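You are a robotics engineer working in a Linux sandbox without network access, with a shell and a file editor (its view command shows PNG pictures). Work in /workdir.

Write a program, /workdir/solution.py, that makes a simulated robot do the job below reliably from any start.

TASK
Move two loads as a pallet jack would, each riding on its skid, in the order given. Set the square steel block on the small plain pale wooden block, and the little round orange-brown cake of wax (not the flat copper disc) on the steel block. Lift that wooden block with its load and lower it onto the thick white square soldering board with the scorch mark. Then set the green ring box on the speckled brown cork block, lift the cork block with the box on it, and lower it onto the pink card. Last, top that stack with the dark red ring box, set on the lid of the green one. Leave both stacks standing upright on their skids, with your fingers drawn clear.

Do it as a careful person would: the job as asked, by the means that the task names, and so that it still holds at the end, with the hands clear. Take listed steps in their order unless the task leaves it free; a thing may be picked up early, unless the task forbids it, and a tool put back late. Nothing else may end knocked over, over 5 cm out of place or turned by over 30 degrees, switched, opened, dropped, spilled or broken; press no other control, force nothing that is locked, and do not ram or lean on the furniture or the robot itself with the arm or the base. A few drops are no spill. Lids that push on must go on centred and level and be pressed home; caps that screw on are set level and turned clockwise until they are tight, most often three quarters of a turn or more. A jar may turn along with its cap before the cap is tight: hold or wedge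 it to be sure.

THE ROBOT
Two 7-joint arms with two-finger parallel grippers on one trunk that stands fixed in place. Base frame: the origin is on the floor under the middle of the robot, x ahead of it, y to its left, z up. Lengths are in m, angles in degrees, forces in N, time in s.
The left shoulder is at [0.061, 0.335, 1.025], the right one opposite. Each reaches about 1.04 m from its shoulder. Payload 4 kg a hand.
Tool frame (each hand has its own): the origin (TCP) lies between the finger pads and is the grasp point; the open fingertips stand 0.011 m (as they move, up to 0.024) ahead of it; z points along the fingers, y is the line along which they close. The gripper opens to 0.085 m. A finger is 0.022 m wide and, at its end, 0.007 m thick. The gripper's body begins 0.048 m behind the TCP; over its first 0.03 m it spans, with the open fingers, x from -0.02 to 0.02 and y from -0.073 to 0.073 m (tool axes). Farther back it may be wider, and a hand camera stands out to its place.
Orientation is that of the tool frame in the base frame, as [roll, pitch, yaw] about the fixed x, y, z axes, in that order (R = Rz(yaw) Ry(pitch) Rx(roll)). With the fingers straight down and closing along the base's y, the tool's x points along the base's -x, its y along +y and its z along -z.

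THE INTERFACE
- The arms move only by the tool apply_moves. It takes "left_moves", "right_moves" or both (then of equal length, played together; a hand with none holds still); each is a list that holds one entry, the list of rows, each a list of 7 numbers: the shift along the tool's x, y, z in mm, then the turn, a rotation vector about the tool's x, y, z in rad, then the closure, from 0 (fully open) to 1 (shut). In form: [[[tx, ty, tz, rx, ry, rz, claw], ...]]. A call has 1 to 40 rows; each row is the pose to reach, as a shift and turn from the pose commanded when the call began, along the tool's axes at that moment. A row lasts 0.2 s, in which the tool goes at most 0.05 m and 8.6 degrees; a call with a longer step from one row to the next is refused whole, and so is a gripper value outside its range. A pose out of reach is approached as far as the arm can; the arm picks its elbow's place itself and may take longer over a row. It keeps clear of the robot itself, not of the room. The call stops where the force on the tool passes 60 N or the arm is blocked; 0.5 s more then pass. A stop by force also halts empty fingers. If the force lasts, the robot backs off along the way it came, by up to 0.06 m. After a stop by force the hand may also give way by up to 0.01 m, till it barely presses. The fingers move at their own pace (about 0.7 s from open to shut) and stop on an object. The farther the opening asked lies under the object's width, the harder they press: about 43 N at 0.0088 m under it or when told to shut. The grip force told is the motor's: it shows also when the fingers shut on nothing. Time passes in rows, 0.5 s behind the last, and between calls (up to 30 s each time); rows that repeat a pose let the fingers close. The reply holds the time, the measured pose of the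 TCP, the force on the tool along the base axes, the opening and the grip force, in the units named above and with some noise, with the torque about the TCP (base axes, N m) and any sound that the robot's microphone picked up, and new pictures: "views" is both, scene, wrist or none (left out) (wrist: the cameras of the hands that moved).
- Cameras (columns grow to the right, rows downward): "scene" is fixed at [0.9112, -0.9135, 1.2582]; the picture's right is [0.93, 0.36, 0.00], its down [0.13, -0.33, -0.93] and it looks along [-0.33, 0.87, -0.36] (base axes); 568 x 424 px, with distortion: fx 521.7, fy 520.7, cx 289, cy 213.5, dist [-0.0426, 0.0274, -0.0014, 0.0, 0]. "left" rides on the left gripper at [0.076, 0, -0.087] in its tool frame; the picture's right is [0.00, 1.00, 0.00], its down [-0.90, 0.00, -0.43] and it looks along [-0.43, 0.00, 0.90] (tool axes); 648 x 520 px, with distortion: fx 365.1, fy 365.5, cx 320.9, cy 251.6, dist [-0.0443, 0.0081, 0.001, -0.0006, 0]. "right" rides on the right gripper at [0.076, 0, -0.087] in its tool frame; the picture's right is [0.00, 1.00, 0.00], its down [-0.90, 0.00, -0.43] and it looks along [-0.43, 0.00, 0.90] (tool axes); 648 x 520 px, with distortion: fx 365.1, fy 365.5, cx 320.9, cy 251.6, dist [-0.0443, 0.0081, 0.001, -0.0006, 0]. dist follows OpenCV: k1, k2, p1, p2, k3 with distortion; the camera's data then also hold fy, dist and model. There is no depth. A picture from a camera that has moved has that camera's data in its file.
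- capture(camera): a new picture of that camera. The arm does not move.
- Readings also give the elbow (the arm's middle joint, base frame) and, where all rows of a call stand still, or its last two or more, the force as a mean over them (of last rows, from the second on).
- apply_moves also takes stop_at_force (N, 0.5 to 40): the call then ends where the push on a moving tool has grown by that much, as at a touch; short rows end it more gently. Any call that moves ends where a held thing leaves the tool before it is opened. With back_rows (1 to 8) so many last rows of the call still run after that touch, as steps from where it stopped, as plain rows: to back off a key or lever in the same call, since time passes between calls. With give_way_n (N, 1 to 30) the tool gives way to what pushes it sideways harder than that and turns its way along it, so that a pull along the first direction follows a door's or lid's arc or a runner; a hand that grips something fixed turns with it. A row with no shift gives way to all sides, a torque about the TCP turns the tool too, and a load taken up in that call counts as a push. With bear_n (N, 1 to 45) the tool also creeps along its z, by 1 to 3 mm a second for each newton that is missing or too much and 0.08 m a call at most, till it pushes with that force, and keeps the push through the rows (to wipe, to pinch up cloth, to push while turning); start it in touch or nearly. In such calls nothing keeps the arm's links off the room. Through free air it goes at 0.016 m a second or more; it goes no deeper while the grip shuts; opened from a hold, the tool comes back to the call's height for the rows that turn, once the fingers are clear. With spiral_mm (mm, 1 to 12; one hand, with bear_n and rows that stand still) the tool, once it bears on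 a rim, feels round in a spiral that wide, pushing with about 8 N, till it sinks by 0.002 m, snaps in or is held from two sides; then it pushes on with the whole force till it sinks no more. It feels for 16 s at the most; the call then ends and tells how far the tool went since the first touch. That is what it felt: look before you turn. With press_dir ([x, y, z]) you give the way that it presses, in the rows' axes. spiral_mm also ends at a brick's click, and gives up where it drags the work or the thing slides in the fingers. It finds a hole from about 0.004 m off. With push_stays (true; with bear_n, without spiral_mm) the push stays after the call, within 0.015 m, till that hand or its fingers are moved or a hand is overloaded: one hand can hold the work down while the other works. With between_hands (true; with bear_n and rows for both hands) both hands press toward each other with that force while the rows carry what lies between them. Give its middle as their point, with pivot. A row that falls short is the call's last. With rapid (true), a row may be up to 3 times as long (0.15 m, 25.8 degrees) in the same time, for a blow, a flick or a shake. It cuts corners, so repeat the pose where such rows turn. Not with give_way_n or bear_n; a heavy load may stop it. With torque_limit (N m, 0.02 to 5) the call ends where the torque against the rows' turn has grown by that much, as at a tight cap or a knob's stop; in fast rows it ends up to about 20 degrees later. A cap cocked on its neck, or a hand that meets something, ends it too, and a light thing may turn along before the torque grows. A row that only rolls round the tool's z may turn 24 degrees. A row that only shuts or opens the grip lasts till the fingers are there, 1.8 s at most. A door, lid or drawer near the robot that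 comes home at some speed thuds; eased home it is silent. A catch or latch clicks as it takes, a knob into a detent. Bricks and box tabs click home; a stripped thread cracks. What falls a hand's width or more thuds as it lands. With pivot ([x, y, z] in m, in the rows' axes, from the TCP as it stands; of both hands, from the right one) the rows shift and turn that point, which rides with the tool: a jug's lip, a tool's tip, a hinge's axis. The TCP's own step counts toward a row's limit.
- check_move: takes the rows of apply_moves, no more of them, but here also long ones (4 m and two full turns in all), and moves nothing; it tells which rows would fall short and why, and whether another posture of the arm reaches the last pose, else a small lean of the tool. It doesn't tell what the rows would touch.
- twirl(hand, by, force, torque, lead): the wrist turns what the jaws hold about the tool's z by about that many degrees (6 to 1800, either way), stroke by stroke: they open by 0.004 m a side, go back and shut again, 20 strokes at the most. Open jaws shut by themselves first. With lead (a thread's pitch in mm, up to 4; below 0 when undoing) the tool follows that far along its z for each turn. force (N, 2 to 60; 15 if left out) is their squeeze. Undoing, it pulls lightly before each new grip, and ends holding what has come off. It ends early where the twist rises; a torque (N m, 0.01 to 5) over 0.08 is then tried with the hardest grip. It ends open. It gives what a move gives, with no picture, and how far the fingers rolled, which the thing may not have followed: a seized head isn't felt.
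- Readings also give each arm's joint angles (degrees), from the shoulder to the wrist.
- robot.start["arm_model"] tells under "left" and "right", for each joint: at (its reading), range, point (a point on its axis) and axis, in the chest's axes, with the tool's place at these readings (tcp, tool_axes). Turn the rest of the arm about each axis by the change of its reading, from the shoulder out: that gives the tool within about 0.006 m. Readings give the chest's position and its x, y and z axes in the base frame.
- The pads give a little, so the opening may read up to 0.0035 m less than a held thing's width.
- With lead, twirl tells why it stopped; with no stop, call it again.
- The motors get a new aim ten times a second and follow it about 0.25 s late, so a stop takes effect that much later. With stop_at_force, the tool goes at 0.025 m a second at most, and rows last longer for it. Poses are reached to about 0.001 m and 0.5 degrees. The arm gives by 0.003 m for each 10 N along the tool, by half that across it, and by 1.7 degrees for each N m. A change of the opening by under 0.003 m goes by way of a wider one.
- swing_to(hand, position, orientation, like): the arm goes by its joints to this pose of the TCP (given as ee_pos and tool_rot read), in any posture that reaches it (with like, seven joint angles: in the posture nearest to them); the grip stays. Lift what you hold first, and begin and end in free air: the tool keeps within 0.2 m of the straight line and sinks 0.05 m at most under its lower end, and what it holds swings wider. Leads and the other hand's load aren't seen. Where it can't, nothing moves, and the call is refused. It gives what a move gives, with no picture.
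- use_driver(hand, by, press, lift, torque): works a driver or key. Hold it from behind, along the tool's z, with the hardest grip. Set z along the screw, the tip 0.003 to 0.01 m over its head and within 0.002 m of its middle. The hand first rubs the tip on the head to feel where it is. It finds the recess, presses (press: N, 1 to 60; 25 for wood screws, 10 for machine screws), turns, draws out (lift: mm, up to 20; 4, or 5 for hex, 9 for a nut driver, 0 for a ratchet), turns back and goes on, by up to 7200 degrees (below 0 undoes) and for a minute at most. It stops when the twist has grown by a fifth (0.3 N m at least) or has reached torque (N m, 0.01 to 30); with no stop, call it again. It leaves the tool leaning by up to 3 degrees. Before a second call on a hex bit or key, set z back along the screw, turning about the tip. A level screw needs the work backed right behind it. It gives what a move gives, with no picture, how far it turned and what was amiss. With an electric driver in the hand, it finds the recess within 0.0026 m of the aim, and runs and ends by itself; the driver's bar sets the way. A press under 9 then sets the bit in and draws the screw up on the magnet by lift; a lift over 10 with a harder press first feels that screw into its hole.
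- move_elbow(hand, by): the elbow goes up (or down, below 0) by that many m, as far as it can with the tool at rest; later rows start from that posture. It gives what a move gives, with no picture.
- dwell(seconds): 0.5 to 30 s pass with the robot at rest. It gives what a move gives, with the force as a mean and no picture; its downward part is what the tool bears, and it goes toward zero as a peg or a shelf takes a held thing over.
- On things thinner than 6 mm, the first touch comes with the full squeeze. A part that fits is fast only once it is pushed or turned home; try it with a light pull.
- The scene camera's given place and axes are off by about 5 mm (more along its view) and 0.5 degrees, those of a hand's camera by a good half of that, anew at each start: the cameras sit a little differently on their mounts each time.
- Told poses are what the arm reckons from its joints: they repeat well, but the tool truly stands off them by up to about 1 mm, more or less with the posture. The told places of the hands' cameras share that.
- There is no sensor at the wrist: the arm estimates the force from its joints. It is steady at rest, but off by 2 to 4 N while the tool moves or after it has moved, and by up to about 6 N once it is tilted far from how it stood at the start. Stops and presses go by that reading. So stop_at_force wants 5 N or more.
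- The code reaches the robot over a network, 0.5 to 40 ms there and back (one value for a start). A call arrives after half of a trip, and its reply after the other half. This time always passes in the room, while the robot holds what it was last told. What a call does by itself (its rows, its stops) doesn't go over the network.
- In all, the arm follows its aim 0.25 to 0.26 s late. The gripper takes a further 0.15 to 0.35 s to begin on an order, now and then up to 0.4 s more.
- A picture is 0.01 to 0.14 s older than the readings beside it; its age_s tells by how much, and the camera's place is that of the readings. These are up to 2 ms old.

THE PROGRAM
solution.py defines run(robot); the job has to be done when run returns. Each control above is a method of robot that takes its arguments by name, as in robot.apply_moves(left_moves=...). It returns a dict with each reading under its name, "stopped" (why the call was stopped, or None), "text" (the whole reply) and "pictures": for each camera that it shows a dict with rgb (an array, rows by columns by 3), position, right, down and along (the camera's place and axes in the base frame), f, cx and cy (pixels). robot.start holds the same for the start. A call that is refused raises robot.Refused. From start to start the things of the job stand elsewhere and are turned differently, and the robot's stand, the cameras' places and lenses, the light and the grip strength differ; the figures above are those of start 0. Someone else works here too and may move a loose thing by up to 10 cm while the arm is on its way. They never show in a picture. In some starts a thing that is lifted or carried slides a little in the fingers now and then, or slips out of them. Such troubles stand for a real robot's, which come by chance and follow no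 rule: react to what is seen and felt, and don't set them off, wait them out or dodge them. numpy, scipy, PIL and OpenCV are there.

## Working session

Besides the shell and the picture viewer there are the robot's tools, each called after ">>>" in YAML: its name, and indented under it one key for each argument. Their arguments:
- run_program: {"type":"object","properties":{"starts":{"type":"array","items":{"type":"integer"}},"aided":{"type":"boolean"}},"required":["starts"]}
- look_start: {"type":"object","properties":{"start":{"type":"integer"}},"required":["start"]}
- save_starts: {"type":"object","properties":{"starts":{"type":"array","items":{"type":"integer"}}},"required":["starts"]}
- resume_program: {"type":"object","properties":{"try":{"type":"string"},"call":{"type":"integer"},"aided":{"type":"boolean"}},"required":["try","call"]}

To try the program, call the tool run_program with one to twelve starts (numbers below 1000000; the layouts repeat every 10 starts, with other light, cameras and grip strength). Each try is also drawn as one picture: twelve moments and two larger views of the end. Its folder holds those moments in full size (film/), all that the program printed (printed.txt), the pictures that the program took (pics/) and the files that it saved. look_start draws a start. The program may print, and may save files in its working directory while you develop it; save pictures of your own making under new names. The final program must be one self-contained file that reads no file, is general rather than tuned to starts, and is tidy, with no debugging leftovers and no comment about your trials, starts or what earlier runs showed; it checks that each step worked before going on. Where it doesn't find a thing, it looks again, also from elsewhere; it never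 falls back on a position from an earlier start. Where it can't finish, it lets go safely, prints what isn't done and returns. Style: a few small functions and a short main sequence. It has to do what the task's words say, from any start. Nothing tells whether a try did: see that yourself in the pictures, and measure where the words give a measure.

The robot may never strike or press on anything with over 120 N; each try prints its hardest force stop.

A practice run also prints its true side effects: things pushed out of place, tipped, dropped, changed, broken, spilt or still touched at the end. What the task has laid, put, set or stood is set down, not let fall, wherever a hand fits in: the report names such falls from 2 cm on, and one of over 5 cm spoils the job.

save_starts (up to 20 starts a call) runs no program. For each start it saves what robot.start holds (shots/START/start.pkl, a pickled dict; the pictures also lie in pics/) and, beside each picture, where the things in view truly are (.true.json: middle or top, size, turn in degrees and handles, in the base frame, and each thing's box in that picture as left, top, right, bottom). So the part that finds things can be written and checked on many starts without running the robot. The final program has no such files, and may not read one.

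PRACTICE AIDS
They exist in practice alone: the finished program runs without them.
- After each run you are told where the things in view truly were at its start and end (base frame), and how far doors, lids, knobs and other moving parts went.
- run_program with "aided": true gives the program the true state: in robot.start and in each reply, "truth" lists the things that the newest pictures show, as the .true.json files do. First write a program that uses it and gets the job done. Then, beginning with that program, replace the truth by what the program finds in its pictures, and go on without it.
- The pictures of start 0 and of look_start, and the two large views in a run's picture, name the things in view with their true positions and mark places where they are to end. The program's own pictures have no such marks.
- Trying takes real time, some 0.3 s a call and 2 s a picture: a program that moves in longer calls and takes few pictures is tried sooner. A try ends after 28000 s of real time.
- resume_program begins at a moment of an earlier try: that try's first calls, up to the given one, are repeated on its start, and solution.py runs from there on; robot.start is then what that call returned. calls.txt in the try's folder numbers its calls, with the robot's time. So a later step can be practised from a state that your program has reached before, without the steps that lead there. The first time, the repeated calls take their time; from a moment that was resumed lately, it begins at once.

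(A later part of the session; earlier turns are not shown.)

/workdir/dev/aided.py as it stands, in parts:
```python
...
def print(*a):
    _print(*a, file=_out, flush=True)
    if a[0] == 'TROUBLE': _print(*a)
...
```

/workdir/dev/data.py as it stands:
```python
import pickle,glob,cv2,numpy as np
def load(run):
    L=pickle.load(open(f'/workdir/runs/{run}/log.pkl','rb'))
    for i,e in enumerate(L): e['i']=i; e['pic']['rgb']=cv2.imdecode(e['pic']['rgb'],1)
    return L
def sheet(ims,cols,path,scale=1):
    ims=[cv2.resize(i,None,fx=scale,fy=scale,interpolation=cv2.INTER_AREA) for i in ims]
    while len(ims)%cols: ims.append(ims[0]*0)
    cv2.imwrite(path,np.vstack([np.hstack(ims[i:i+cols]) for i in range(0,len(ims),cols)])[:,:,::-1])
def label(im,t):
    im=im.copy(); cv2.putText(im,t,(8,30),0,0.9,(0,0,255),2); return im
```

```bash
cd /workdir/runs && for s in 20 22 23 24 27 29; do echo "=== $s"; grep -n -B5 -A4 TROUBLE 007_start$s/debug.txt | grep -v "^.*{'" | cut -c1-230; done
```

```text
=== 20
10-  36.9 right survey err [0.3 1.4 1.2] -0.2 -0.1 F [2.4, 2.3, 0.5] w 0.0851 0.1  []
11-plan steel wood left 0.1 [0.587 0.345 0.876 5.    0.   ] [  0.591   0.185   0.892 -36.      0.   ]
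12-  39.3 left high steel err [ 0.  -0.2 -0.6] -0.1 -0.0 F [-1.2, 1.5, 0.5] w 0.0851 0.0  []
13-  41.0 left hover steel err [-0.8 -0.4 -0.2] 0.0 0.2 F [-1.7, 2.1, 0.5] w 0.0851 0.0  []
14-      moved steel [ 0.587   0.345   0.8525 95.      0.    ] [ 0.653   0.302   0.8525 96.      0.    ]
15:TROUBLE moved
16-  grip 0.0853 0.0851 0.1 [-1.8, 1.8, 0.6] None
17-  43.9 left after err [1.1 0.6 0.4] 0.0 0.0 F [-0.6, 1.7, 1.0] w 0.0851 0.1  []
19-  46.2 left None err [0.6 0.7 0.2] 0.0 0.0 F [-2.0, 1.2, 0.5] w 0.0851 0.1  []
=== 22
10-  37.1 right survey err [-0.8  0.1  0.1] -0.1 0.0 F [2.3, -0.4, 1.9] w 0.0851 0.1  []
11-plan steel wood left 0.03 [0.505 0.395 0.876 3.    0.   ] [  0.604   0.352   0.892 -13.      0.   ]
12-  39.3 left high steel err [-0.4 -0.6 -0.7] 0.0 -0.1 F [-1.2, 0.0, 0.6] w 0.0851 0.1  []
13-  41.1 left hover steel err [-0.3  0.1  0.1] -0.1 -0.1 F [-0.5, -0.5, -0.4] w 0.0851 0.2  []
14-      moved steel [  0.505    0.395    0.8525 -87.       0.    ] [  0.539    0.47     0.8525 -88.       0.    ]
15:TROUBLE moved
16-  grip 0.0853 0.0851 0.2 [-0.7, -0.5, -0.6] None
17-  43.9 left after err [0.3 0.1 0. ] -0.1 0.0 F [-0.6, 0.3, -0.8] w 0.0851 0.0  []
19-  45.9 left None err [0.5 0.5 0.8] 0.2 0.1 F [-0.1, -1.3, -0.2] w 0.0851 0.0  []
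--
25-  55.5 left lifted steel err [0.3 0.5 0.2] -0.2 -0.1 F [0.4, -0.6, -7.0] w 0.064 25.6  []
26-      moved steel [  0.539    0.47     0.8525 -88.       0.    ] [  0.54     0.47     0.9035 -88.       1.    ]
27-    inhand [ 0.7 -0.5  0.8] [-88.   1.]
28-  58.3 left over wood err [ 0.4  1.3 -0.1] 0.3 0.1 F [0.0, -0.6, 0.4] w 0.0525 0.0 stopped in row 11 (left hand): the held thing left the tool; the commanded pose is now the measured one []
29-      moved steel [  0.54     0.47     0.9035 -88.       1.    ] [  0.573    0.434    0.8615 -72.      16.    ]
30:TROUBLE lost
31-  grip 0.0853 0.0851 0.1 [0.1, -0.3, 0.8] None
32-  61.6 left after err [-0.7 -0.5  0.5] 0.0 0.0 F [0.8, -0.9, 0.0] w 0.0851 0.0  []
34-  63.9 left None err [0.5 0.4 0. ] 0.0 0.2 F [0.2, -0.2, -0.5] w 0.0851 0.1  []
--
36-  67.9 left high steel err [-0.2 -0.1 -1. ] 0.0 -0.0 F [-0.5, -1.9, -0.7] w 0.0851 0.1  []
37-  69.7 left hover steel err [-0.2 -0.6 -0.1] 0.1 -0.0 F [-0.4, 0.0, 1.4] w 0.0851 0.2  []
38-  71.9 left around steel err [-0.3  0.3  0.4] 0.1 -0.0 F [-0.4, -0.4, 0.4] w 0.0851 0.2  []
39-  grip 0.052000000000000005 0.064 25.7 [-0.2, -0.5, 0.4] None
40-  75.3 left lifted steel err [ 0.  -0.1  0.5] 0.1 -0.0 F [-0.6, -1.4, -0.4] w 0.0525 0.0 stopped in row 8 (left hand): the held thing left the tool; the commanded pose is now the measured one []
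41:TROUBLE lost
42-  grip 0.0853 0.0851 0.0 [-0.9, -1.1, -0.1] None
43-  78.6 left after err [-0.4 -0.6  0.2] 0.0 0.0 F [-0.1, -0.2, -1.4] w 0.0851 0.2  []
45-  82.5 left None err [ 0.3  0.3 -0.2] 0.1 0.0 F [0.2, -0.5, -0.6] w 0.0851 0.0  []
--
160-  237.7 right hover red err [-0.3  0.1  0.5] -0.3 0.2 F [-0.3, 0.1, 0.4] w 0.0739 0.1  []
161-  240.9 right around red err [-0.2 -0.3 -0. ] 0.1 -0.1 F [0.7, 0.5, 1.8] w 0.0739 0.1  []
162-  grip 0.044000000000000004 0.0495 15.2 [0.7, 0.6, 1.2] None
163-  245.6 right lifted red err [ 0.2 -0.2 -0.9] 0.1 -0.1 F [-1.3, 0.5, -1.0] w 0.0439 0.1 stopped in row 12 (right hand): the held thing left the tool; the commanded pose is now the measured one []
164-      moved red [   0.548   -0.444    0.853 -126.       0.   ] [   0.555   -0.453    0.853 -114.       0.   ]
165:TROUBLE lost
166-  grip 0.0853 0.0851 0.1 [-0.9, 0.6, -0.8] None
167-  248.8 right after err [-0.7  0.2  0.6] 0.0 0.0 F [0.4, 0.1, -2.3] w 0.0851 0.0  []
169-  251.6 right None err [ 0.8 -0.3 -0.3] 0.3 0.0 F [0.0, 0.4, -1.0] w 0.0851 0.1  []
=== 23
15-  grip 0.052000000000000005 0.064 21.7 [0.4, -0.2, 0.7] None
16-  47.6 left lifted steel err [-0.5 -0.1  0. ] 0.1 0.2 F [0.9, -0.8, 0.3] w 0.0525 0.0  []
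17-      moved steel [  0.574    0.343    0.8525 -47.       0.    ] [  0.575    0.337    0.8525 -64.       0.    ]
18-    inhand [  1.5  -5.9 -50. ] [-64.   0.]
19-  48.3 left over wood err [-105.3  191.4   -0.4] 36.1 0.2 F [0.7, -0.4, 0.0] w 0.0525 0.0 stopped in row 1 (left hand): the held thing left the tool; the commanded pose is now the measured one []
20:TROUBLE lost
21-  grip 0.0853 0.0851 0.0 [1.0, -0.4, 0.0] None
22-  51.5 left after err [ 0.2 -0.1  0.5] 0.0 0.0 F [0.4, 0.4, 0.5] w 0.0851 0.1  []
24-  54.4 left None err [0.4 0.  0. ] 0.0 -0.1 F [0.4, -1.3, 1.5] w 0.0851 0.0  []
--
92-  143.4 left None err [1.  0.7 0.6] -0.4 0.3 F [0.1, -2.2, 0.9] w 0.0851 0.1  []
93-plan green cork right 0.48 [  0.62   -0.184   0.884 -20.     10.   ] [  0.575   0.021   0.914 -13.     10.   ]
94-  146.6 right high green err [ 0.1  0.5 -0.4] 0.2 0.1 F [-0.9, -0.6, -0.5] w 0.0851 0.0  []
95-  148.1 right hover green err [-0.8  0.5  0.2] -0.3 -0.2 F [-1.4, -0.4, -0.1] w 0.0742 0.0  []
96-      moved green [   0.622   -0.185    0.853 -110.       0.   ] [   0.603   -0.252    0.853 -112.       0.   ]
97:TROUBLE moved
98-  grip 0.0853 0.0851 0.0 [-1.4, -0.6, -0.3] None
99-  151.2 right after err [-0.1 -0.6  0. ] 0.0 0.0 F [-1.1, -0.3, -0.2] w 0.0851 0.0  []
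100-      moved green [   0.603   -0.252    0.853 -112.       0.   ] [   0.6     -0.261    0.853 -112.       0.   ]
=== 24
124-  188.6 right high red err [ 0.9 -0.5 -0.2] -0.1 0.2 F [0.1, -1.1, 0.6] w 0.0848 0.0  []
125-  190.1 right hover red err [-1.1 -0.4  0.2] 0.0 -0.1 F [1.3, -0.6, 0.7] w 0.074 0.1  []
126-  193.3 right around red err [0.4 0.8 0. ] 0.0 -0.1 F [0.5, -0.2, 0.9] w 0.074 0.1  []
127-      moved red [  0.684  -0.447   0.853 114.      0.   ] [  0.665  -0.526   0.853 109.      0.   ]
128-  grip 0.044000000000000004 0.044 0.0 [0.6, -0.4, -0.4] None
129:TROUBLE grip
130-  grip 0.0853 0.0852 0.0 [0.6, -0.4, -0.4] None
131-  198.0 right after err [-0.3 -0.1 -0.4] -0.1 0.3 F [0.9, 0.1, -1.8] w 0.0852 0.0  []
133-  200.8 right None err [ 0.2 -0.3  1.1] 0.1 -0.2 F [1.6, -0.3, 0.2] w 0.0852 0.1  []
=== 27
10-  37.2 right survey err [-0.1  0.2  0.7] -0.1 -0.2 F [-0.4, 3.2, 2.6] w 0.0853 0.1  []
11-plan steel wood left 0.23 [ 0.522  0.316  0.877 10.     5.   ] [ 0.665  0.284  0.893 37.     5.   ]
12-  39.6 left high steel err [ 0.  -1.   0.7] 0.2 -0.1 F [0.7, -1.3, 2.3] w 0.0853 0.0  []
13-  41.3 left hover steel err [ 0.   0.1 -0.1] -0.3 0.1 F [-1.6, -0.3, 2.1] w 0.0853 0.1  []
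14-      moved steel [   0.523     0.316     0.8525 -170.        0.    ] [   0.531     0.224     0.8525 -171.        0.    ]
15:TROUBLE moved
16-  grip 0.0853 0.0853 0.1 [-1.4, 0.0, 1.8] None
17-  44.2 left after err [ 0.5 -0.4  0.1] -0.1 -0.1 F [-0.5, -1.1, 2.7] w 0.0853 0.0  []
18-      moved steel [   0.531     0.224     0.8525 -171.        0.    ] [   0.531     0.22      0.8525 -171.        0.    ]
=== 29
10-  37.2 right survey err [-0.2  0.5 -0.4] -0.1 -0.1 F [-0.3, 0.0, 0.0] w 0.0853 0.0  []
11-plan steel wood left 0.6 [  0.791   0.259   0.879 -15.     25.   ] [  0.625   0.067   0.895 -36.     25.   ]
12-  40.8 left high steel err [-1.1 -0.6 -1. ] -0.1 -0.2 F [-1.0, -0.5, -1.3] w 0.0853 0.0  []
13-  42.5 left hover steel err [ 0.3  0.  -0.5] -0.1 -0.1 F [0.9, -1.2, -2.4] w 0.0853 0.2  []
14-      moved steel [  0.794    0.258    0.8525 165.       0.    ] [  0.872    0.303    0.8525 165.       0.    ]
15:TROUBLE moved
16-  grip 0.0853 0.0853 0.0 [0.4, -1.6, -2.7] None
17-  45.2 left after err [-0.3  0.  -0.3] 0.0 0.1 F [-1.0, 0.5, -1.7] w 0.0853 0.0  []
19-  48.9 left None err [-0.9 -0.5 -0.5] 0.1 0.3 F [1.7, 1.5, -0.6] w 0.0853 0.1  []
```

```bash
cd /workdir/runs && python - <<'E'
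import re,glob,numpy as np
for f in sorted(glob.glob('00[567]*/debug.txt')):
    last=''
    for l in open(f):
        m=re.match(r'\s+[\d.]+ (left|right) (\w+ ?\w*) err',l)
        if m: last=m.group(2)
        if 'inhand' in l:
            v=np.array(re.findall(r'\[(.*?)\]',l)[0].split(),float); a=np.array(re.findall(r'\[(.*?)\]',l)[1].split(),float)
            if np.abs(v).max()>2.5 or a[1]>1: print(f[:12],last,v,a)
E
```

```text
006_start7/d over board [-0.7  0.3 -5.8] [-4.  2.]
007_start20/ over cork [-2.6 -1.2  1.2] [113.   3.]
007_start20/ over green [ 0.1 -0.3 -0.1] [177.   2.]
007_start22/ lifted steel [-0.4 -0.9 -0.4] [-73.  16.]
007_start22/ over wood [-0.2 -0.1 -0.7] [-13.  16.]
007_start22/ lifted wax [ 0.1  0.1 -7.3] [128.   1.]
007_start22/ over steel [-0.1  0.2 -6.6] [138.   1.]
007_start23/ lifted steel [  1.5  -5.9 -50. ] [-64.   0.]
007_start23/ over steel [-0.6 -0.  -2.9] [172.   1.]
007_start25/ over wood [ 0.1 -0.1 -6.8] [133.   1.]
007_start27/ over steel [ 0.7 -0.4  0.1] [-8.  2.]
007_start31/ over cork [ 0.2 -0.  -1.4] [82.  2.]
```

```bash
cd /workdir/runs && grep -n -A22 "plan green" 007_start20/debug.txt | cut -c1-200; sed -n 28,66p 007_start22/debug.txt | cut -c1-200| grep -v "{'"; cd ../dev; python -c "
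from data import *
L=load('007_start20'); M=load('007_start22')
i=[e['i'] for e in L if e['tag']=='around green'][0]
ims=[label(e['pic']['rgb'],e['tag']) for e in L[i:i+6]]
print([(e['i'],e['tag']) for e in M[8:36]])
ims+=[label(e['pic']['rgb'],e['tag']) for e in M[14:32]]
sheet(ims,6,'a.png',0.5)
"
```

```text
88:plan green cork right 0.32 [ 0.598 -0.151  0.884 50.    15.   ] [ 0.597  0.029  0.914 23.    15.   ]
89-  138.6 right high green err [-0.8  0.  -0.9] 0.0 -0.3 F [0.9, 0.8, 0.7] w 0.0851 0.0  []
90-  140.1 right hover green err [-0.4  0.3  0.6] 0.1 0.1 F [-0.5, 2.8, 1.6] w 0.074 0.0  []
91-  143.3 right around green err [ 0.5  0.  -0.5] -0.1 0.0 F [0.0, 0.1, 2.2] w 0.074 0.0  []
92-  grip 0.044000000000000004 0.0496 26.1 [0.6, 1.2, 1.0] None
93-  147.1 right lifted green err [-0.7  0.2  0.1] 0.0 0.0 F [-1.0, 0.9, -0.8] w 0.0496 25.9  []
94-      moved green [  0.6    -0.149   0.853 140.      0.   ] [  0.599  -0.149   0.908 140.      0.   ]
95-    inhand [-0.3 -0.2 -0.1] [140.   0.]
96-  150.4 right over cork err [-0.4  0.2 -0.2] 0.2 0.2 F [-0.7, -0.4, 0.9] w 0.0492 26.1  []
97-      moved green [  0.599  -0.149   0.908 140.      0.   ] [5.96e-01 2.90e-02 9.09e-01 1.13e+02 3.00e+00]
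98-    inhand [-2.6 -1.2  1.2] [113.   3.]
99-  151.8 right low cork err [-0.5  0.3  0.6] 0.3 -0.1 F [0.3, -0.2, 1.5] w 0.0492 25.8  []
100-      moved green [5.96e-01 2.90e-02 9.09e-01 1.13e+02 3.00e+00] [5.99e-01 3.00e-02 8.91e-01 1.13e+02 3.00e+00]
101-  155.1 right None err [0.4 0.  3.6] -0.3 0.1 F [-0.6, 1.9, 6.2] w 0.0492 25.9  []
102-  grip 0.07400000000000001 0.0744 0.2 [-0.6, 0.6, 0.9] None
103-  158.3 right left green err [ 0.1 -0.1 -3.8] -0.3 -0.5 F [-0.5, 0.9, 1.3] w 0.0744 0.0  []
104-      moved green [5.99e-01 3.00e-02 8.91e-01 1.13e+02 3.00e+00] [6.00e-01 3.00e-02 8.83e-01 1.13e+02 0.00e+00]
105-  160.0 right check green err [-0.1 -0.3  0.6] 0.4 0.1 F [0.1, 0.6, -1.0] w 0.0851 0.2  []
106-    result green [6.00e-01 3.00e-02 8.83e-01 1.13e+02 0.00e+00] [ 0.599  0.03   0.853 23.     0.   ]
107-  164.5 right None err [ 0.3 -0.7 -1.9] 0.1 -0.3 F [1.1, 0.3, 1.5] w 0.0851 0.1  []
108-plan cork card right 0.54 [ 0.597  0.029  0.889 23.    20.   ] [ 0.777 -0.305  0.891 -3.    20.   ]
109-  169.1 right high cork err [1.9 0.4 1.3] -0.4 0.3 F [-1.7, 0.0, 0.4] w 0.0851 0.0  []
110-  170.4 right hover cork err [-0.6 -0.1 -0.4] 0.1 0.3 F [0.3, -1.1, 1.7] w 0.0851 0.0  []
  58.3 left over wood err [ 0.4  1.3 -0.1] 0.3 0.1 F [0.0, -0.6, 0.4] w 0.0525 0.0 stopped in row 11 (left hand): the held thing left the tool; the commanded pose is now the measured one []
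      moved steel [  0.54     0.47     0.9035 -88.       1.    ] [  0.573    0.434    0.8615 -72.      16.    ]
TROUBLE lost
  grip 0.0853 0.0851 0.1 [0.1, -0.3, 0.8] None
  61.6 left after err [-0.7 -0.5  0.5] 0.0 0.0 F [0.8, -0.9, 0.0] w 0.0851 0.0  []
  63.9 left None err [0.5 0.4 0. ] 0.0 0.2 F [0.2, -0.2, -0.5] w 0.0851 0.1  []
plan steel wood left 0.65 [  0.573   0.434   0.885 -72.      0.   ] [  0.604   0.352   0.892 -13.      0.   ]
  67.9 left high steel err [-0.2 -0.1 -1. ] 0.0 -0.0 F [-0.5, -1.9, -0.7] w 0.0851 0.1  []
  69.7 left hover steel err [-0.2 -0.6 -0.1] 0.1 -0.0 F [-0.4, 0.0, 1.4] w 0.0851 0.2  []
  71.9 left around steel err [-0.3  0.3  0.4] 0.1 -0.0 F [-0.4, -0.4, 0.4] w 0.0851 0.2  []
  grip 0.052000000000000005 0.064 25.7 [-0.2, -0.5, 0.4] None
  75.3 left lifted steel err [ 0.  -0.1  0.5] 0.1 -0.0 F [-0.6, -1.4, -0.4] w 0.0525 0.0 stopped in row 8 (left hand): the held thing left the tool; the commanded pose is now the measured one []
TROUBLE lost
  grip 0.0853 0.0851 0.0 [-0.9, -1.1, -0.1] None
  78.6 left after err [-0.4 -0.6  0.2] 0.0 0.0 F [-0.1, -0.2, -1.4] w 0.0851 0.2  []
  82.5 left None err [ 0.3  0.3 -0.2] 0.1 0.0 F [0.2, -0.5, -0.6] w 0.0851 0.0  []
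plan steel wood left 0.67 [  0.572   0.435   0.885 -73.      0.   ] [  0.604   0.352   0.892 -13.      0.   ]
  86.8 left high steel err [ 0.2 -0.4 -0.3] -0.1 0.1 F [0.0, -0.4, -1.4] w 0.0851 0.0  []
  88.5 left hover steel err [-0.4  0.2 -0.2] 0.0 -0.0 F [-0.1, -1.9, 1.3] w 0.0851 0.1  []
  90.8 left around steel err [ 0.1  0.1 -0. ] 0.0 -0.0 F [-0.4, 0.7, 2.1] w 0.0851 0.0  []
  grip 0.052000000000000005 0.064 25.9 [-0.3, 0.9, 2.6] None
  94.0 left lifted steel err [-0.6 -0.1  0.4] -0.1 0.1 F [-0.1, -0.7, -6.3] w 0.064 25.2  []
      moved steel [  0.572    0.435    0.8615 -73.      16.    ] [  0.571    0.434    0.9115 -73.      16.    ]
    inhand [-0.4 -0.9 -0.4] [-73.  16.]
  98.2 left over wood err [ 0.2  0.1 -0.3] 0.0 -0.0 F [-1.1, -0.9, -5.0] w 0.064 25.9  []
      moved steel [  0.571    0.434    0.9115 -73.      16.    ] [  0.604    0.352    0.9105 -13.      16.    ]
    inhand [-0.2 -0.1 -0.7] [-13.  16.]
  99.9 left low wood err [ 0.  -0.1  0.1] 0.0 -0.0 F [-0.7, -0.3, -5.5] w 0.064 25.8  []
      moved steel [  0.604    0.352    0.9105 -13.      16.    ] [  0.605    0.352    0.8775 -13.      16.    ]
  101.8 left None err [0.2 0.1 9.8] 0.0 -0.3 F [-0.1, 0.1, -4.5] w 0.064 26.1 stopped in row 7 (left hand): the force on the tool changed by as much as was asked; the commanded pose now lies on the ro
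  grip 0.0853 0.0851 0.1 [-0.3, -0.6, 0.5] None
  104.4 left left steel err [-0.3  0.4  0.1] 0.0 0.2 F [-0.2, -1.5, 0.5] w 0.0851 0.0  []
      moved steel [  0.605    0.352    0.8775 -13.      16.    ] [  0.603    0.352    0.8685 -12.       0.    ]
  106.2 left check steel err [ 0.2 -0.8  0.1] 0.0 -0.1 F [0.0, -0.2, 0.2] w 0.0851 0.0  []
    result steel [  0.603    0.352    0.8685 -12.       0.    ] [   0.604    0.352    0.853 -103.       0.   ]
  108.7 left None err [ 0.6 -0.4  0. ] 0.3 -0.1 F [-0.8, -0.4, -0.5] w 0.0851 0.0  []
plan wax steel left 0.01 [ 0.498  0.246  0.881 -7.     0.   ] [0.603 0.352 0.916 3.    0.   ]
[(8, 'high steel'), (9, 'hover steel'), (10, 'after'), (11, 'high steel'), (12, 'hover steel'), (13, 'around steel'), (14, 'lifted steel'), (15, 'over wood'), (16, 'after'), (17, 'high steel'), (18, 'hover steel'), (19, 'around steel'), (20, 'lifted steel'), (21, 'after'), (22, 'high steel'), (23, 'hover steel'), (24, 'around steel'), (25, 'lifted steel'), (26, 'over wood'), (27, 'low wood'), (28, 'left steel'), (29, 'check steel'), (30, 'high wax'), (31, 'hover wax'), (32, 'around wax'), (33, 'lifted wax'), (34, 'over steel'), (35, 'low steel')]
```

View /workdir/dev/a.png

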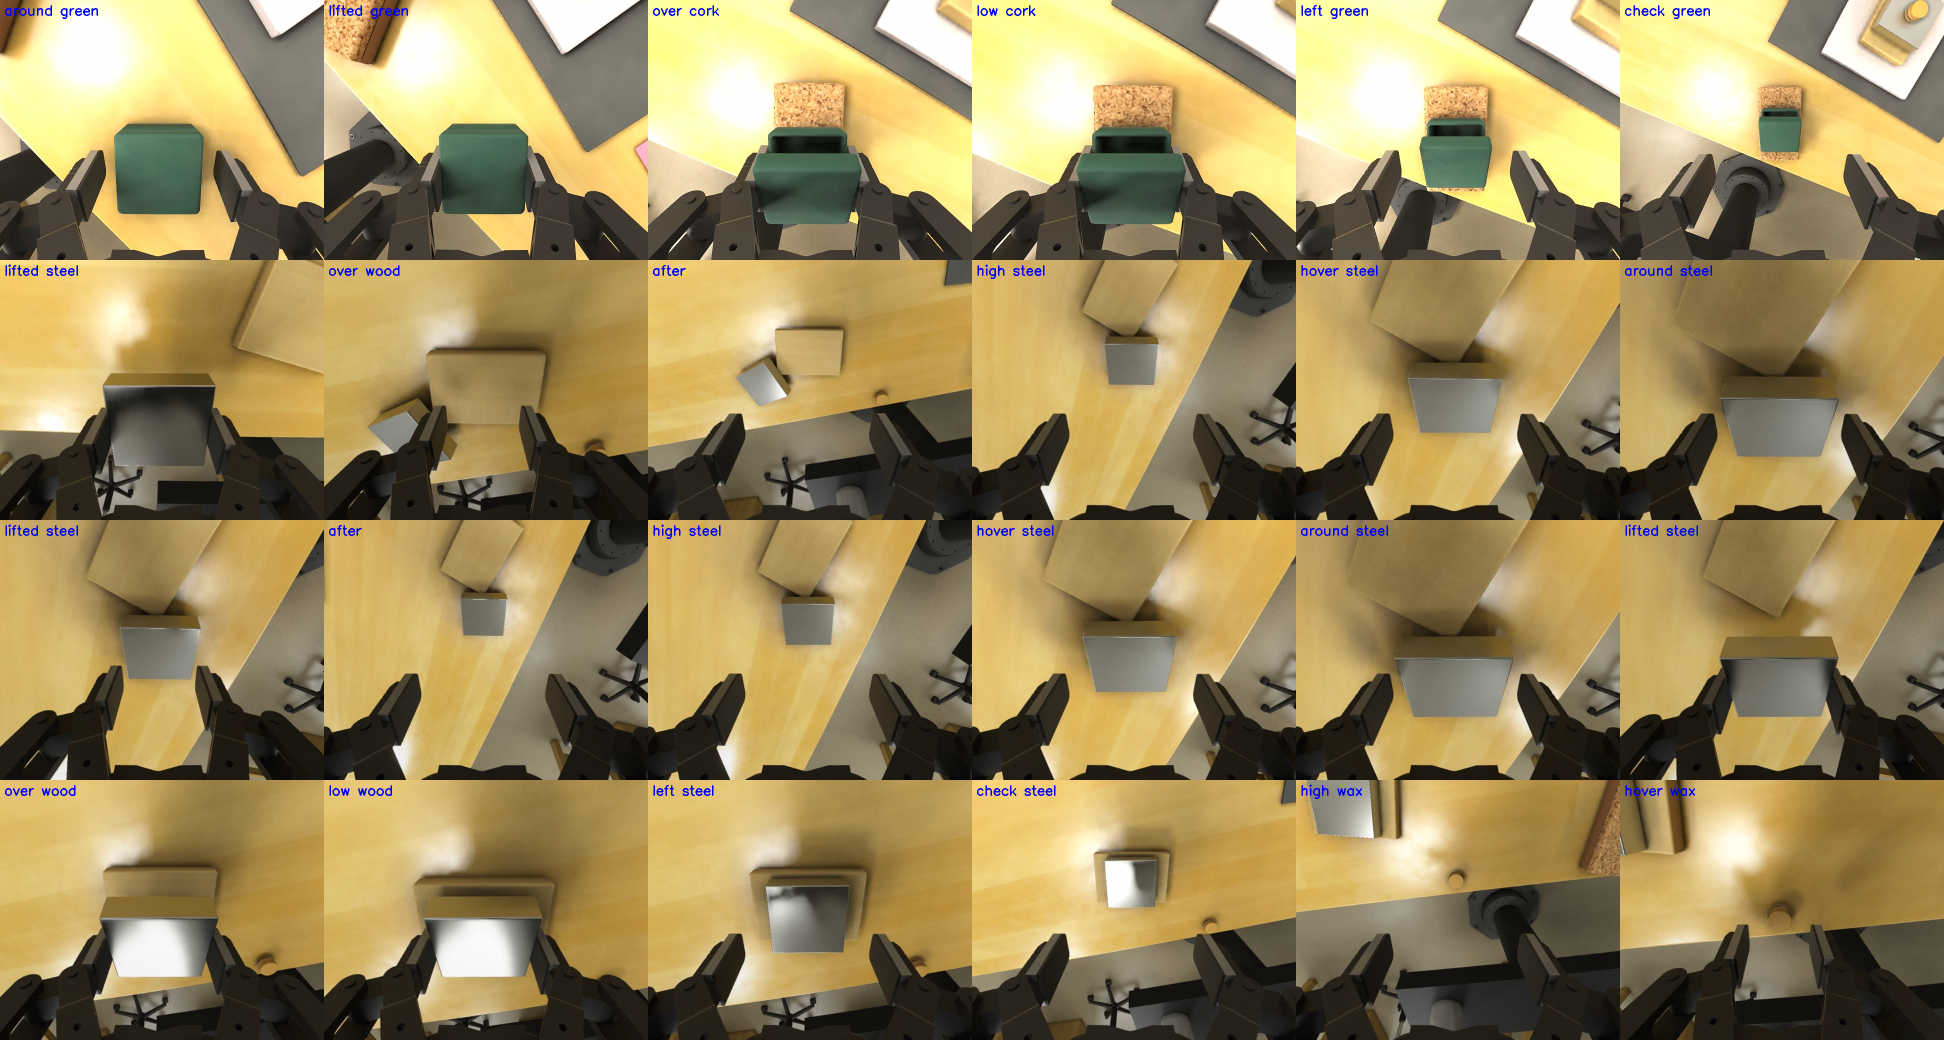

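```bash
cd /workdir/runs && grep -B2 -A1 "TROUBLE" 00[56]*/debug.txt | grep "moved [a-z]" | cut -c1-170; grep -A12 "plan red" 007_start20/debug.txt | cut -c1-200 | tail -5;  grep -A16 "plan red" 007_start20/debug.txt | cut -c1-200 | tail -4; cd ../dev; python -c "
from data import *
L=load('007_start20')
for e in L[35:]:
    for t in e['raw'] or []:
        if t['name']=='green ring box lid': print(e['tag'],{k:v for k,v in t.items() if k in('centre','value','angle','tilt','now','position','at')}, end='\n' )
print([t for t in L[40]['raw'] if 'lid' in t['name']])
"
```

```text
006_start4/debug.txt-      moved green [  0.556  -0.189   0.853 -68.      0.   ] [  0.603  -0.23    0.853 -69.      0.   ]
006_start5/debug.txt-      moved steel [  0.799    0.216    0.8525 154.       0.    ] [  0.8      0.267    0.8525 153.       0.    ]
  213.4 right over green err [-0.1  0.3  0.1] -0.1 0.1 F [-1.0, 0.1, 0.7] w 0.0496 29.4  []
      moved red [  0.615  -0.458   0.947 159.      1.   ] [  0.78   -0.305   0.946 177.      2.   ]
    inhand [ 0.1 -0.3 -0.1] [177.   2.]
  214.7 right low green err [-0.1  0.   0.1] 0.3 0.2 F [-0.5, 1.5, 0.2] w 0.0496 29.0  []
      moved red [  0.78   -0.305   0.946 177.      2.   ] [  0.78   -0.305   0.929 177.      2.   ]
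  217.8 right None err [-0.1  0.1  2. ] -0.2 0.2 F [0.5, 0.3, 3.9] w 0.0496 29.1  ['heard: thud']
  grip 0.07400000000000001 0.0736 0.1 [-0.4, 1.0, 0.7] None
  220.8 right left red err [0.4 0.5 0.3] -0.2 -0.1 F [-1.8, 2.4, 0.0] w 0.0736 0.0  []
      moved red [  0.78   -0.305   0.929 177.      2.   ] [  0.78   -0.305   0.921 177.      0.   ]
high green {'centre': [0.6, -0.149, 0.885], 'now': -0.0}
hover green {'centre': [0.6, -0.149, 0.885], 'now': -0.0}
around green {'centre': [0.6, -0.149, 0.885], 'now': -0.0}
lifted green {'centre': [0.599, -0.149, 0.94], 'now': -0.0}
over cork {'centre': [0.592, 0.027, 0.952], 'now': 28.1}
low cork {'centre': [0.594, 0.028, 0.934], 'now': 28.1}
left green {'centre': [0.594, 0.027, 0.926], 'now': 27.9}
check green {'centre': [0.594, 0.027, 0.926], 'now': 27.9}
high cork {'centre': [0.594, 0.027, 0.926], 'now': 27.9}
hover cork {'centre': [0.594, 0.027, 0.926], 'now': 27.9}
around cork {'centre': [0.594, 0.027, 0.926], 'now': 27.9}
lifted cork {'centre': [0.594, 0.027, 0.975], 'now': 27.2}
over card {'centre': [0.774, -0.305, 0.975], 'now': 27.0}
low card {'centre': [0.774, -0.305, 0.936], 'now': 27.0}
left cork {'centre': [0.774, -0.305, 0.928], 'now': 26.8}
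check cork {'centre': [0.774, -0.305, 0.928], 'now': 26.8}
high red {'centre': [0.774, -0.305, 0.928], 'now': 26.8}
hover red {'centre': [0.774, -0.305, 0.928], 'now': 26.8}
around red {'centre': [0.774, -0.305, 0.928], 'now': 26.8}
lifted red {'centre': [0.774, -0.305, 0.928], 'now': 26.8}
over green {'centre': [0.774, -0.305, 0.928], 'now': 26.8}
low green {'centre': [0.778, -0.305, 0.921], 'now': 9.6}
left red {'centre': [0.779, -0.305, 0.917], 'now': -0.0}
check red {'centre': [0.779, -0.305, 0.917], 'now': -0.0}
[{'name': 'green ring box lid', 'centre': [0.594, 0.028, 0.934], 'handles': [[0.616, 0.037, 0.944]], 'moves': 'turns', 'axis': [0.4, -0.92, 0.0], 'pivot': [0.576, 0.02, 0.916], 'now': 28.1, 'shut_open': [0.0, 95.0]}, {'name': 'jar lid', 'centre': [0.982, 0.065, 0.936], 'size': [0.067, 0.067, 0.011], 'yaw': -104.0, 'tilt': 0, 'foot_top_z': [0.93, 0.941]}]
```

```bash
mkdir -p /workdir/dev && cd /workdir/dev && cat > p1.py <<'E'
"""Load two skids and move them like a pallet jack, guided by the hand cameras.

Lengths are in m and angles in degrees. A thing's place is the middle of its top face with
yaw, pitch and roll; a hand's pose is the tool point with heading and forward tilt.
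"""
import cv2
import numpy as np
from scipy import ndimage, optimize
from scipy.spatial.transform import Rotation

STEPS = [("steel", "wood"), ("wax", "steel"), ("wood", "board"),
         ("green", "cork"), ("cork", "card"), ("red", "green")]
# Length, width, height; whatever rides comes before what carries it.
SIZE = {"wax": (0.02, 0.02, 0.014), "red": (0.05, 0.05, 0.036), "green": (0.05, 0.05, 0.036),
        "steel": (0.064, 0.064, 0.019), "cork": (0.11, 0.062, 0.03), "wood": (0.1, 0.07, 0.016),
        "card": (0.127, 0.076, 0.002), "board": (0.17, 0.15, 0.011)}
BEVEL = {"cork": 0.004, "green": 0.003, "red": 0.003, "wood": 0.002}
# Ranges of hue, saturation, value and grain.
LOOKS = {"wax": ((32, 58), (0.4, 0.8), (0.25, 1), (0, 1)),
         "red": ((-35, 10), (0.36, 0.72), (0.08, 0.68), (0, 1)),
         "green": ((105, 200), (0.15, 0.7), (0.05, 0.75), (0, 1)),
         "steel": ((-90, 270), (0, 0.25), (0, 1), (0, 1)),
         "cork": ((20, 45), (0.25, 0.7), (0.3, 1), (0.014, 1)),
         "wood": ((33, 65), (0.18, 0.56), (0.45, 1), (0, 0.015)),
         "card": ((-65, 3), (0.1, 0.48), (0.45, 1), (0, 1)),
         "board": ((-90, 270), (0, 0.33), (0.5, 1), (0, 1))}
BENCH = 0.853
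AREA = np.array([(0.42, -0.68), (1.0, 0.68)])
OPEN = 0.0853


class Trouble(Exception):
    """A step did not go as planned."""


# Geometry

def wrap(angle, period=360):
    return (angle + period / 2) % period - period / 2


def symmetry(name):
    return 15 if name == "wax" else 90 if SIZE[name][0] == SIZE[name][1] else 180


def outline(name, n=16):
    """Points round the top face, n to a side, and their outward normals."""
    if name == "wax":
        a = np.arange(4 * n) * np.pi / (2 * n)
        normal = np.c_[np.cos(a), np.sin(a), 0 * a]
        return normal * SIZE[name] / 2, normal
    normal = np.repeat([[1, 0, 0], [0, 1, 0], [-1, 0, 0], [0, -1, 0]], n, axis=0)
    along = np.tile(np.linspace(-0.9, 0.9, n), 4)[:, None] * np.cross([0, 0, 1], normal)
    return (normal + along) * SIZE[name] / 2, normal


def placed(points, place):
    """Points of a thing in the base frame, for one place or a list of them."""
    place = np.asarray(place, float)
    axes = Rotation.from_euler("ZYX", place[..., 3:], degrees=True).inv().as_matrix()
    return points @ axes + place[..., None, :3]


def solid(name, place):
    rim = outline(name)[0]
    return placed(np.vstack([rim, rim - [0, 0, SIZE[name][2]]]), place)


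def turn(pose):
    return Rotation.from_euler("xyz", [180, -pose[4], pose[3]], degrees=True)


def tip(width):
    """How far the fingertips stand ahead of the tool point."""
    return np.sqrt(0.0575 ** 2 - (width / 2 - 0.0057) ** 2) - 0.033


def hand_parts(width):
    """Corners of the pads, links, knuckles and palm in the tool frame."""
    y, z = width / 2, tip(width)
    prisms = [(0.011, [(y, z), (y + 0.01, z), (y + 0.014, z - 0.04), (y, z - 0.04)]),
              (0.014, [(y, z - 0.04), (y + 0.03, z - 0.042), (0.073, -0.09), (0.02, -0.09)]),
              (0.019, [(y - 0.002, z - 0.041), (y + 0.014, z - 0.041), (0.04, -0.09), (0.006, -0.07)]),
              (0.015, [(0, -0.056), (0.03, -0.056), (0.04, -0.1), (0, -0.1)])]
    return [np.array([(x, side * a, b) for x in (-half, half) for a, b in quad])
            for half, quad in prisms for side in (1, -1)]


def climb(score, start, span, rounds=4, n=5):
    """Maximise a score on ever finer grids round a start."""
    best, span = np.array(start, float), np.array(span, float)
    grid = np.stack(np.meshgrid(*[np.linspace(-1, 1, n) if s else [0] for s in span]), -1)
    for _ in range(rounds):
        tries = best + grid.reshape(-1, len(span)) * span
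        best, span = tries[score(tries).argmax()], span / 2
    return best


# Seeing

class View:
    """A hand camera's picture as a field of edge directions and a field of colours."""

    def __init__(self, picture, pose, width, mount):
        K = np.array([[picture["f"], 0, picture["cx"]], [0, picture["fy"], picture["cy"]], [0, 0, 1]])
        rgb = cv2.undistort(picture["rgb"], K, np.array(picture["dist"], float))
        scale = np.clip((picture["position"][2] - BENCH - 0.02) / 0.3, 0.4, 1)
        rgb = cv2.resize(rgb, None, fx=scale, fy=scale, interpolation=cv2.INTER_AREA).astype(np.float32)
        shrink = [[scale, 0, (scale - 1) / 2], [0, scale, (scale - 1) / 2], [0, 0, 1]]
        self.matrix = shrink @ K @ [picture["right"], picture["down"], picture["along"]]
        self.pose, self.width = pose, width
        self.eye = picture["position"] + turn(pose).apply(mount)
        log = cv2.GaussianBlur(np.log(rgb + 40), None, 1.2)
        gx, gy = cv2.Sobel(log, -1, 1, 0, scale=1 / 8), cv2.Sobel(log, -1, 0, 1, scale=1 / 8)
        xx, yy, xy = (gx * gx).sum(2), (gy * gy).sum(2), (gx * gy).sum(2)
        peak = cv2.dilate(xx + yy, np.ones((5, 5))) + 4 * np.median(xx + yy) + 0.008 ** 2
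        self.edges = np.dstack([yy - xx, -2 * xy]) / peak[..., None]
        hue, sat, val = cv2.split(cv2.cvtColor(cv2.GaussianBlur(rgb, None, 1.5) / 255, cv2.COLOR_RGB2HSV))
        grain = cv2.blur(np.abs(log[..., 1] - cv2.GaussianBlur(log[..., 1], None, 4)), (9, 9))
        self.colours = np.dstack([(hue + 90) % 360 - 90, sat * val / np.maximum(val, 0.25), val, grain])

    def project(self, points):
        q = (points - self.eye) @ self.matrix.T
        return (q[..., :2] / np.maximum(q[..., 2:], 0.005)).astype(np.float32)

    def sample(self, image, points):
        return cv2.remap(image, self.project(points), None, cv2.INTER_LINEAR)

    def clear(self, solids=()):
        """Mask of the pixels that neither the hand nor these solids hide."""
        mask = np.ones(self.edges.shape[:2], np.float32)
        hand = [turn(self.pose).apply(part) + self.pose[:3] for part in hand_parts(self.width)]
        for corners in [*hand, *solids]:
            cv2.fillConvexPoly(mask, cv2.convexHull(self.project(corners).astype(np.int32)), 0)
        return cv2.erode(mask, np.ones((7, 7)), borderValue=0)

    def like(self, name):
        return cv2.inRange(self.colours, *np.array(LOOKS[name], float).T).astype(np.float32) / 255

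    def along(self, points, tangents, edges=None):
        """How well the picture's edges run along these tangents, from -1 to 1."""
        step = self.project(points + 0.002 * tangents) - self.project(points)
        angle = 2 * np.arctan2(step[..., 1], step[..., 0])
        edge = self.sample(self.edges if edges is None else edges, points)
        return edge[..., 0] * np.cos(angle) + edge[..., 1] * np.sin(angle)


def mount_error(views):
    """How far the camera sits off its told place, from where it sees its own finger pads."""
    ends = np.array([((-7, 0, -1.3), (7, 0, -1.3)), ((-10.6, 0, -6), (-10.6, 0, -30)),
                     ((11, 1.4, -6), (11, 1.4, -34)), ((11, 6.6, -6), (11, 6.6, -34)),
                     ((11, 1, -4.2), (11, 6, -4.2)), ((11, 2, -38.6), (11, 6, -38.6))]) / 1000
    ends += [0, views[0].width / 2, tip(views[0].width)]
    a, b = np.vstack([ends, ends * [1, -1, 1]]).transpose(1, 0, 2)
    points, tangents = np.linspace(a, b, 8).reshape(-1, 3), np.tile(b - a, (8, 1))

    def score(errors):
        return sum(view.along((points - errors[:, None]) @ turn(view.pose).as_matrix().T + view.pose[:3],
                              turn(view.pose).apply(tangents)).mean(1) for view in views)

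    return climb(score, climb(score, np.zeros(3), [0.009] * 3, 1, 23), [0.001] * 3)


class Fit:
    """Matches one thing's edges and colour to some views."""

    def __init__(self, name, views, covers=()):
        self.name, self.round = name, name == "wax"
        self.layers = [(view, view.clear(covers), view.like(name)) for view in views]

    def sides(self, places):
        """For each place and side, the summed edge match and how much of the side is in view."""
        rim, normal = outline(self.name)
        bevel = BEVEL.get(self.name, 0)
        top, foot = (placed(rim - [0, 0, depth], places) for depth in (bevel, SIZE[self.name][2] - bevel))
        out, tangent = (placed(v, places) - places[:, None, :3] for v in (normal, np.cross([0, 0, 1], normal)))
        total, seen = np.zeros((2, *top.shape[:2]))
        for view, clear, _ in self.layers:
            if view.sample(clear, top[:1]).any():
                facing = 0.5 * ((out * (view.eye - foot)).sum(-1) > 0.01)
                for points, weight in ((top, 1 - facing), (foot, facing)):
                    weight = weight * view.sample(clear, points)
                    total += weight * view.along(points, tangent)
                    seen += weight
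        return total.reshape(len(places), 4, -1).mean(2), seen.reshape(len(places), 4, -1).mean(2)

    def score(self, places, start):
        total, seen = self.sides(places)
        stray = (places - start) / [0.018, 0.018, 0.1, 27, 130, 130]
        return total.sum(1) / (seen.sum(1) + 0.5) - (stray ** 2).sum(1)

    def parts(self, place):
        total, seen = (a[0] for a in self.sides(place[None]))
        match = (total / (seen + 0.05))[seen > 0.12]
        face = placed(np.vstack([outline(self.name)[0] * s for s in (0.3, 0.55, 0.75, 0.85)]), place[None])
        good = sum(view.sample(clear * like, face).sum() for view, clear, like in self.layers)
        shown = sum(view.sample(clear, face).sum() for view, clear, _ in self.layers)
        return ((match.mean() + match.min()) / 2 if len(match) else 0), (good + 2) / (shown + 2), len(match)

    def quality(self, place):
        edge, colour, _ = self.parts(place)
        return edge * min(1, colour / 0.7)

    def slide(self, start, reach=0.005):
        """The best place near this one at the same height."""
        twist = 0 if self.round else min(8, 70 * reach / SIZE[self.name][0])
        place = climb(lambda p: self.score(p, start), start, [reach, reach, 0, twist, 0, 0], 1, 9)
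        return climb(lambda p: self.score(p, start), place, [0.002, 0.002, 0, twist / 2, 0, 0])

    def tumble(self, start):
        """The best place near this one at any height and lean."""
        span = np.array([0.012, 0.012, 0.015, 10, 35, 35])
        return optimize.differential_evolution(
            lambda p: -self.score(p.T, start), np.c_[start - span, start + span], x0=start, maxiter=50,
            popsize=25, tol=0, polish=False, vectorized=True, updating="deferred", seed=0).x

    def search(self, top, count=4, cell=0.0025):
        """The likeliest places on the whole bench with the top face at this height."""
        x, y = np.meshgrid(*[np.arange(low, high, cell) for low, high in AREA.T])
        grid = np.dstack([x, y, 0 * x + top])
        maps = np.zeros(x.shape + (4,), np.float32)
        for view, clear, like in self.layers:
            blur = 255 * cell / (view.eye[2] - top)
            soft = cv2.GaussianBlur(view.edges, None, blur) * (1 + blur / 2)
            edges = [view.along(grid, np.array(tangent), soft) for tangent in ([1, 0, 0], [1, 1, 0])]
            maps += np.dstack([*edges, view.sample(like, grid), 0 * x + 1]) * view.sample(clear, grid)[..., None]
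        maps /= maps[..., 3:] + 0.3
        yaws = np.arange(0, 1 if self.round else symmetry(self.name), 5)
        scores = [sum(cv2.filter2D(maps[..., k], -1, kernel, borderType=cv2.BORDER_CONSTANT)
                      for k, kernel in enumerate(self.template(yaw, cell))) for yaw in yaws]
        best, yaw = np.max(scores, 0), yaws[np.argmax(scores, 0)]
        peaks = sorted(zip(*np.nonzero(best >= cv2.dilate(best, np.ones((9, 9))))), key=lambda p: -best[p])
        return [np.array([x[p], y[p], top, yaw[p], 0, 0]) for p in peaks[:count]]

    def template(self, yaw, cell):
        """Kernels for the two edge channels and the colour channel of the top face."""
        rim, normal = (placed(v, [0, 0, 0, yaw, 0, 0])[:, :2] for v in outline(self.name, 24))
        half = int(np.abs(rim).max() / cell) + 2
        kernels = np.zeros((3, 2 * half + 1, 2 * half + 1), np.float32)
        column, row = np.round(rim / cell + half).astype(int).T
        angle = 2 * np.arctan2(normal[:, 1], normal[:, 0])
        np.add.at(kernels, (slice(2), row, column), -np.array([np.cos(angle), np.sin(angle)]) / len(rim))
        cv2.fillConvexPoly(kernels[2], np.round(0.85 * rim / cell + half).astype(np.int32), 1)
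        kernels[2] *= 0.6 / kernels[2].sum()
        return kernels
E
cat > common.py <<'E'
from data import *
import p1
from p1 import *
import time,sys,os,collections
np.set_printoptions(suppress=True,precision=2,linewidth=200)
RUNS=['005_start0']+['006_start%d'%s for s in range(1,10)]+['007_start%d'%s for s in range(20,32)]
def pose_of(e): return np.r_[e['pos'],e['rpy'][2],-e['rpy'][1]]
def mkview(e,off=np.zeros(3)): return View(e['pic'],pose_of(e),e['width'],off)
def tp(n,t): return np.array([t[0],t[1],t[2]+SIZE[n][2],t[3],0,0])
def err(n,p,t): return np.r_[(p[:3]-t[:3])*1000,wrap(p[3]-t[3],symmetry(n)) if n!='wax' else 0]
def offsets(L): return {s:mount_error([mkview(L[i]) for i in idx]) for s,idx in (('left',range(4)),('right',range(4,8)))}
if not os.path.exists('off2.pkl'): pickle.dump({r:offsets(load(r)) for r in RUNS},open('off2.pkl','wb'))
OFF=pickle.load(open('off2.pkl','rb'))
def covers(m,W): return [solid(k,p) for k,p in W.items() if k!=m and p[2]>W[m][2]+0.003]
E
cat > ev3.py <<'E'
from common import *
R={n:[] for n in SIZE}
for run in RUNS[10:]:
    L=load(run); t=time.time(); off=OFF[run]
    vs=[mkview(e,off[e['side']]) for e in L[:8]]
    for n in SIZE:
        f=Fit(n,vs); T=tp(n,L[7]['all'][n])
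        c=[f.slide(p,.004) for p in f.search(BENCH+SIZE[n][2]+(0.004 if n=='board' else 0))]
        good=[i for i,r in enumerate(c) if np.linalg.norm(r[:2]-T[:2])<0.005]
        bad=max(f.quality(r) for r in c if np.linalg.norm(r[:2]-T[:2])>=0.005)
        g=c[good[0]] if good else f.slide(T)
        fr=f.tumble(g)
        R[n].append(np.r_[good[0] if good else -1,err(n,g,T),f.quality(g),bad,err(n,fr,T),np.hypot(*fr[4:]),f.quality(fr)])
    print(run,round(time.time()-t,1),end='; ',flush=True)
for n,r in R.items():
    r=np.array(r);print('\n',n,'rank',r[:,0],'err',np.abs(r[:,[1,2,4]]).max(0),'\n q',r[:,5],'\n false',r[:,6],'\n free z',r[:,9].round(1),'lean',r[:,11].round(),'gain',(r[:,12]-r[:,5]).max().round(2))
E
timeout 570 python ev3.py
```

```text
007_start20 11.9; 007_start21 11.7; 007_start22 11.1; 007_start23 11.9; 007_start24 11.9; 007_start25 11.7; 007_start26 11.6; 007_start27 11.5; 007_start28 11.8; 007_start29 12.2; 007_start30 11.7; 007_start31 11.1; 
 wax rank [0. 0. 0. 0. 0. 0. 0. 0. 0. 0. 0. 0.] err [3.13 2.12 0.  ] 
 q [0.4  0.28 0.43 0.51 0.48 0.37 0.27 0.45 0.35 0.4  0.45 0.3 ] 
 false [0.14 0.07 0.12 0.1  0.07 0.12 0.06 0.08 0.15 0.13 0.09 0.14] 
 free z [-2.2  2.9 -1.  -0.9 -0.9  0.3 -0.4  0.4 -1.1 -0.4  0.5  3.5] lean [ 0.  3.  4.  1.  1.  3.  4.  1.  4.  2.  4. 10.] gain 0.14

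 red rank [0. 0. 0. 0. 0. 0. 0. 0. 0. 0. 0. 0.] err [1.88 1.5  1.07] 
 q [0.64 0.63 0.59 0.63 0.59 0.57 0.58 0.52 0.58 0.56 0.65 0.6 ] 
 false [0. 0. 0. 0. 0. 0. 0. 0. 0. 0. 0. 0.] 
 free z [ 0.8  1.   0.4  1.1 -0.6  3.1  1.3  2.   1.3  1.5  0.4  0.8] lean [3. 2. 2. 1. 1. 3. 0. 2. 0. 1. 1. 1.] gain 0.13

 green rank [0. 0. 0. 0. 0. 0. 0. 0. 0. 0. 0. 0.] err [1.88 1.12 0.95] 
 q [0.59 0.68 0.55 0.59 0.52 0.49 0.59 0.56 0.5  0.58 0.52 0.68] 
 false [0.   0.   0.   0.   0.   0.   0.   0.   0.   0.02 0.   0.  ] 
 free z [ 0.4  0.7  1.1  0.4 -1.2  2.2  1.3  1.9  2.   1.5  1.6  1.2] lean [2. 1. 1. 0. 1. 1. 1. 1. 2. 1. 1. 0.] gain 0.18

 steel rank [0. 0. 0. 0. 0. 0. 0. 0. 0. 0. 0. 0.] err [1.5  1.75 0.5 ] 
 q [0.63 0.48 0.58 0.67 0.67 0.6  0.62 0.59 0.45 0.67 0.6  0.57] 
 false [0.15 0.14 0.22 0.12 0.2  0.17 0.17 0.17 0.14 0.22 0.11 0.15] 
 free z [ 0.8 -1.1 -0.4  0.3 -0.6  0.9  0.8  0.3 -1.7  0.5  0.7 -0.9] lean [2. 1. 1. 0. 2. 2. 1. 1. 2. 1. 3. 0.] gain 0.08

 cork rank [0. 0. 0. 0. 0. 0. 0. 0. 0. 0. 0. 0.] err [1.75 2.37 1.17] 
 q [0.31 0.31 0.39 0.32 0.32 0.35 0.31 0.31 0.4  0.36 0.31 0.33] 
 false [0.08 0.07 0.07 0.04 0.08 0.13 0.13 0.04 0.11 0.12 0.08 0.09] 
 free z [-1.2 -0.8 -0.4 -1.3 -1.2 -0.1 -1.6 -0.4  1.7 -1.5  4.3 -1.4] lean [1. 4. 1. 4. 3. 4. 1. 6. 4. 4. 4. 5.] gain 0.08

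 wood rank [0. 0. 0. 0. 0. 0. 0. 0. 0. 0. 0. 0.] err [1.38 2.12 0.61] 
 q [0.62 0.55 0.58 0.6  0.57 0.57 0.52 0.54 0.53 0.62 0.53 0.56] 
 false [0.09 0.08 0.14 0.06 0.13 0.18 0.15 0.18 0.12 0.13 0.06 0.16] 
 free z [ 0.5  0.6  1.3  0.3  0.6  2.  -0.3  1.4  1.1  0.6  1.6  1.3] lean [1. 1. 1. 1. 0. 0. 2. 0. 1. 0. 1. 0.] gain 0.09

 card rank [0. 0. 0. 0. 0. 0. 0. 0. 0. 0. 0. 0.] err [2.13 1.25 0.62] 
 q [0.77 0.55 0.73 0.73 0.74 0.8  0.64 0.63 0.69 0.64 0.75 0.57] 
 false [0.36 0.07 0.02 0.17 0.1  0.12 0.09 0.06 0.13 0.06 0.32 0.05] 
 free z [ 1.3  2.7  1.2  1.3  1.1  1.6 -0.4  0.4  2.8  0.5  1.9  3.1] lean [0. 2. 1. 1. 0. 0. 1. 1. 2. 1. 1. 2.] gain 0.13

 board rank [0. 0. 0. 0. 0. 0. 0. 0. 0. 0. 0. 0.] err [1.5  1.62 0.28] 
 q [0.58 0.58 0.74 0.64 0.71 0.63 0.66 0.68 0.77 0.71 0.72 0.53] 
 false [0.19 0.22 0.19 0.12 0.16 0.14 0.17 0.21 0.12 0.12 0.17 0.23] 
 free z [-2.1  2.2  0.1 -1.6 -0.3  0.8 -0.7  0.1  0.3 -0.2  0.4  2.6] lean [1. 0. 1. 0. 0. 0. 0. 0. 0. 0. 0. 1.] gain 0.16
```

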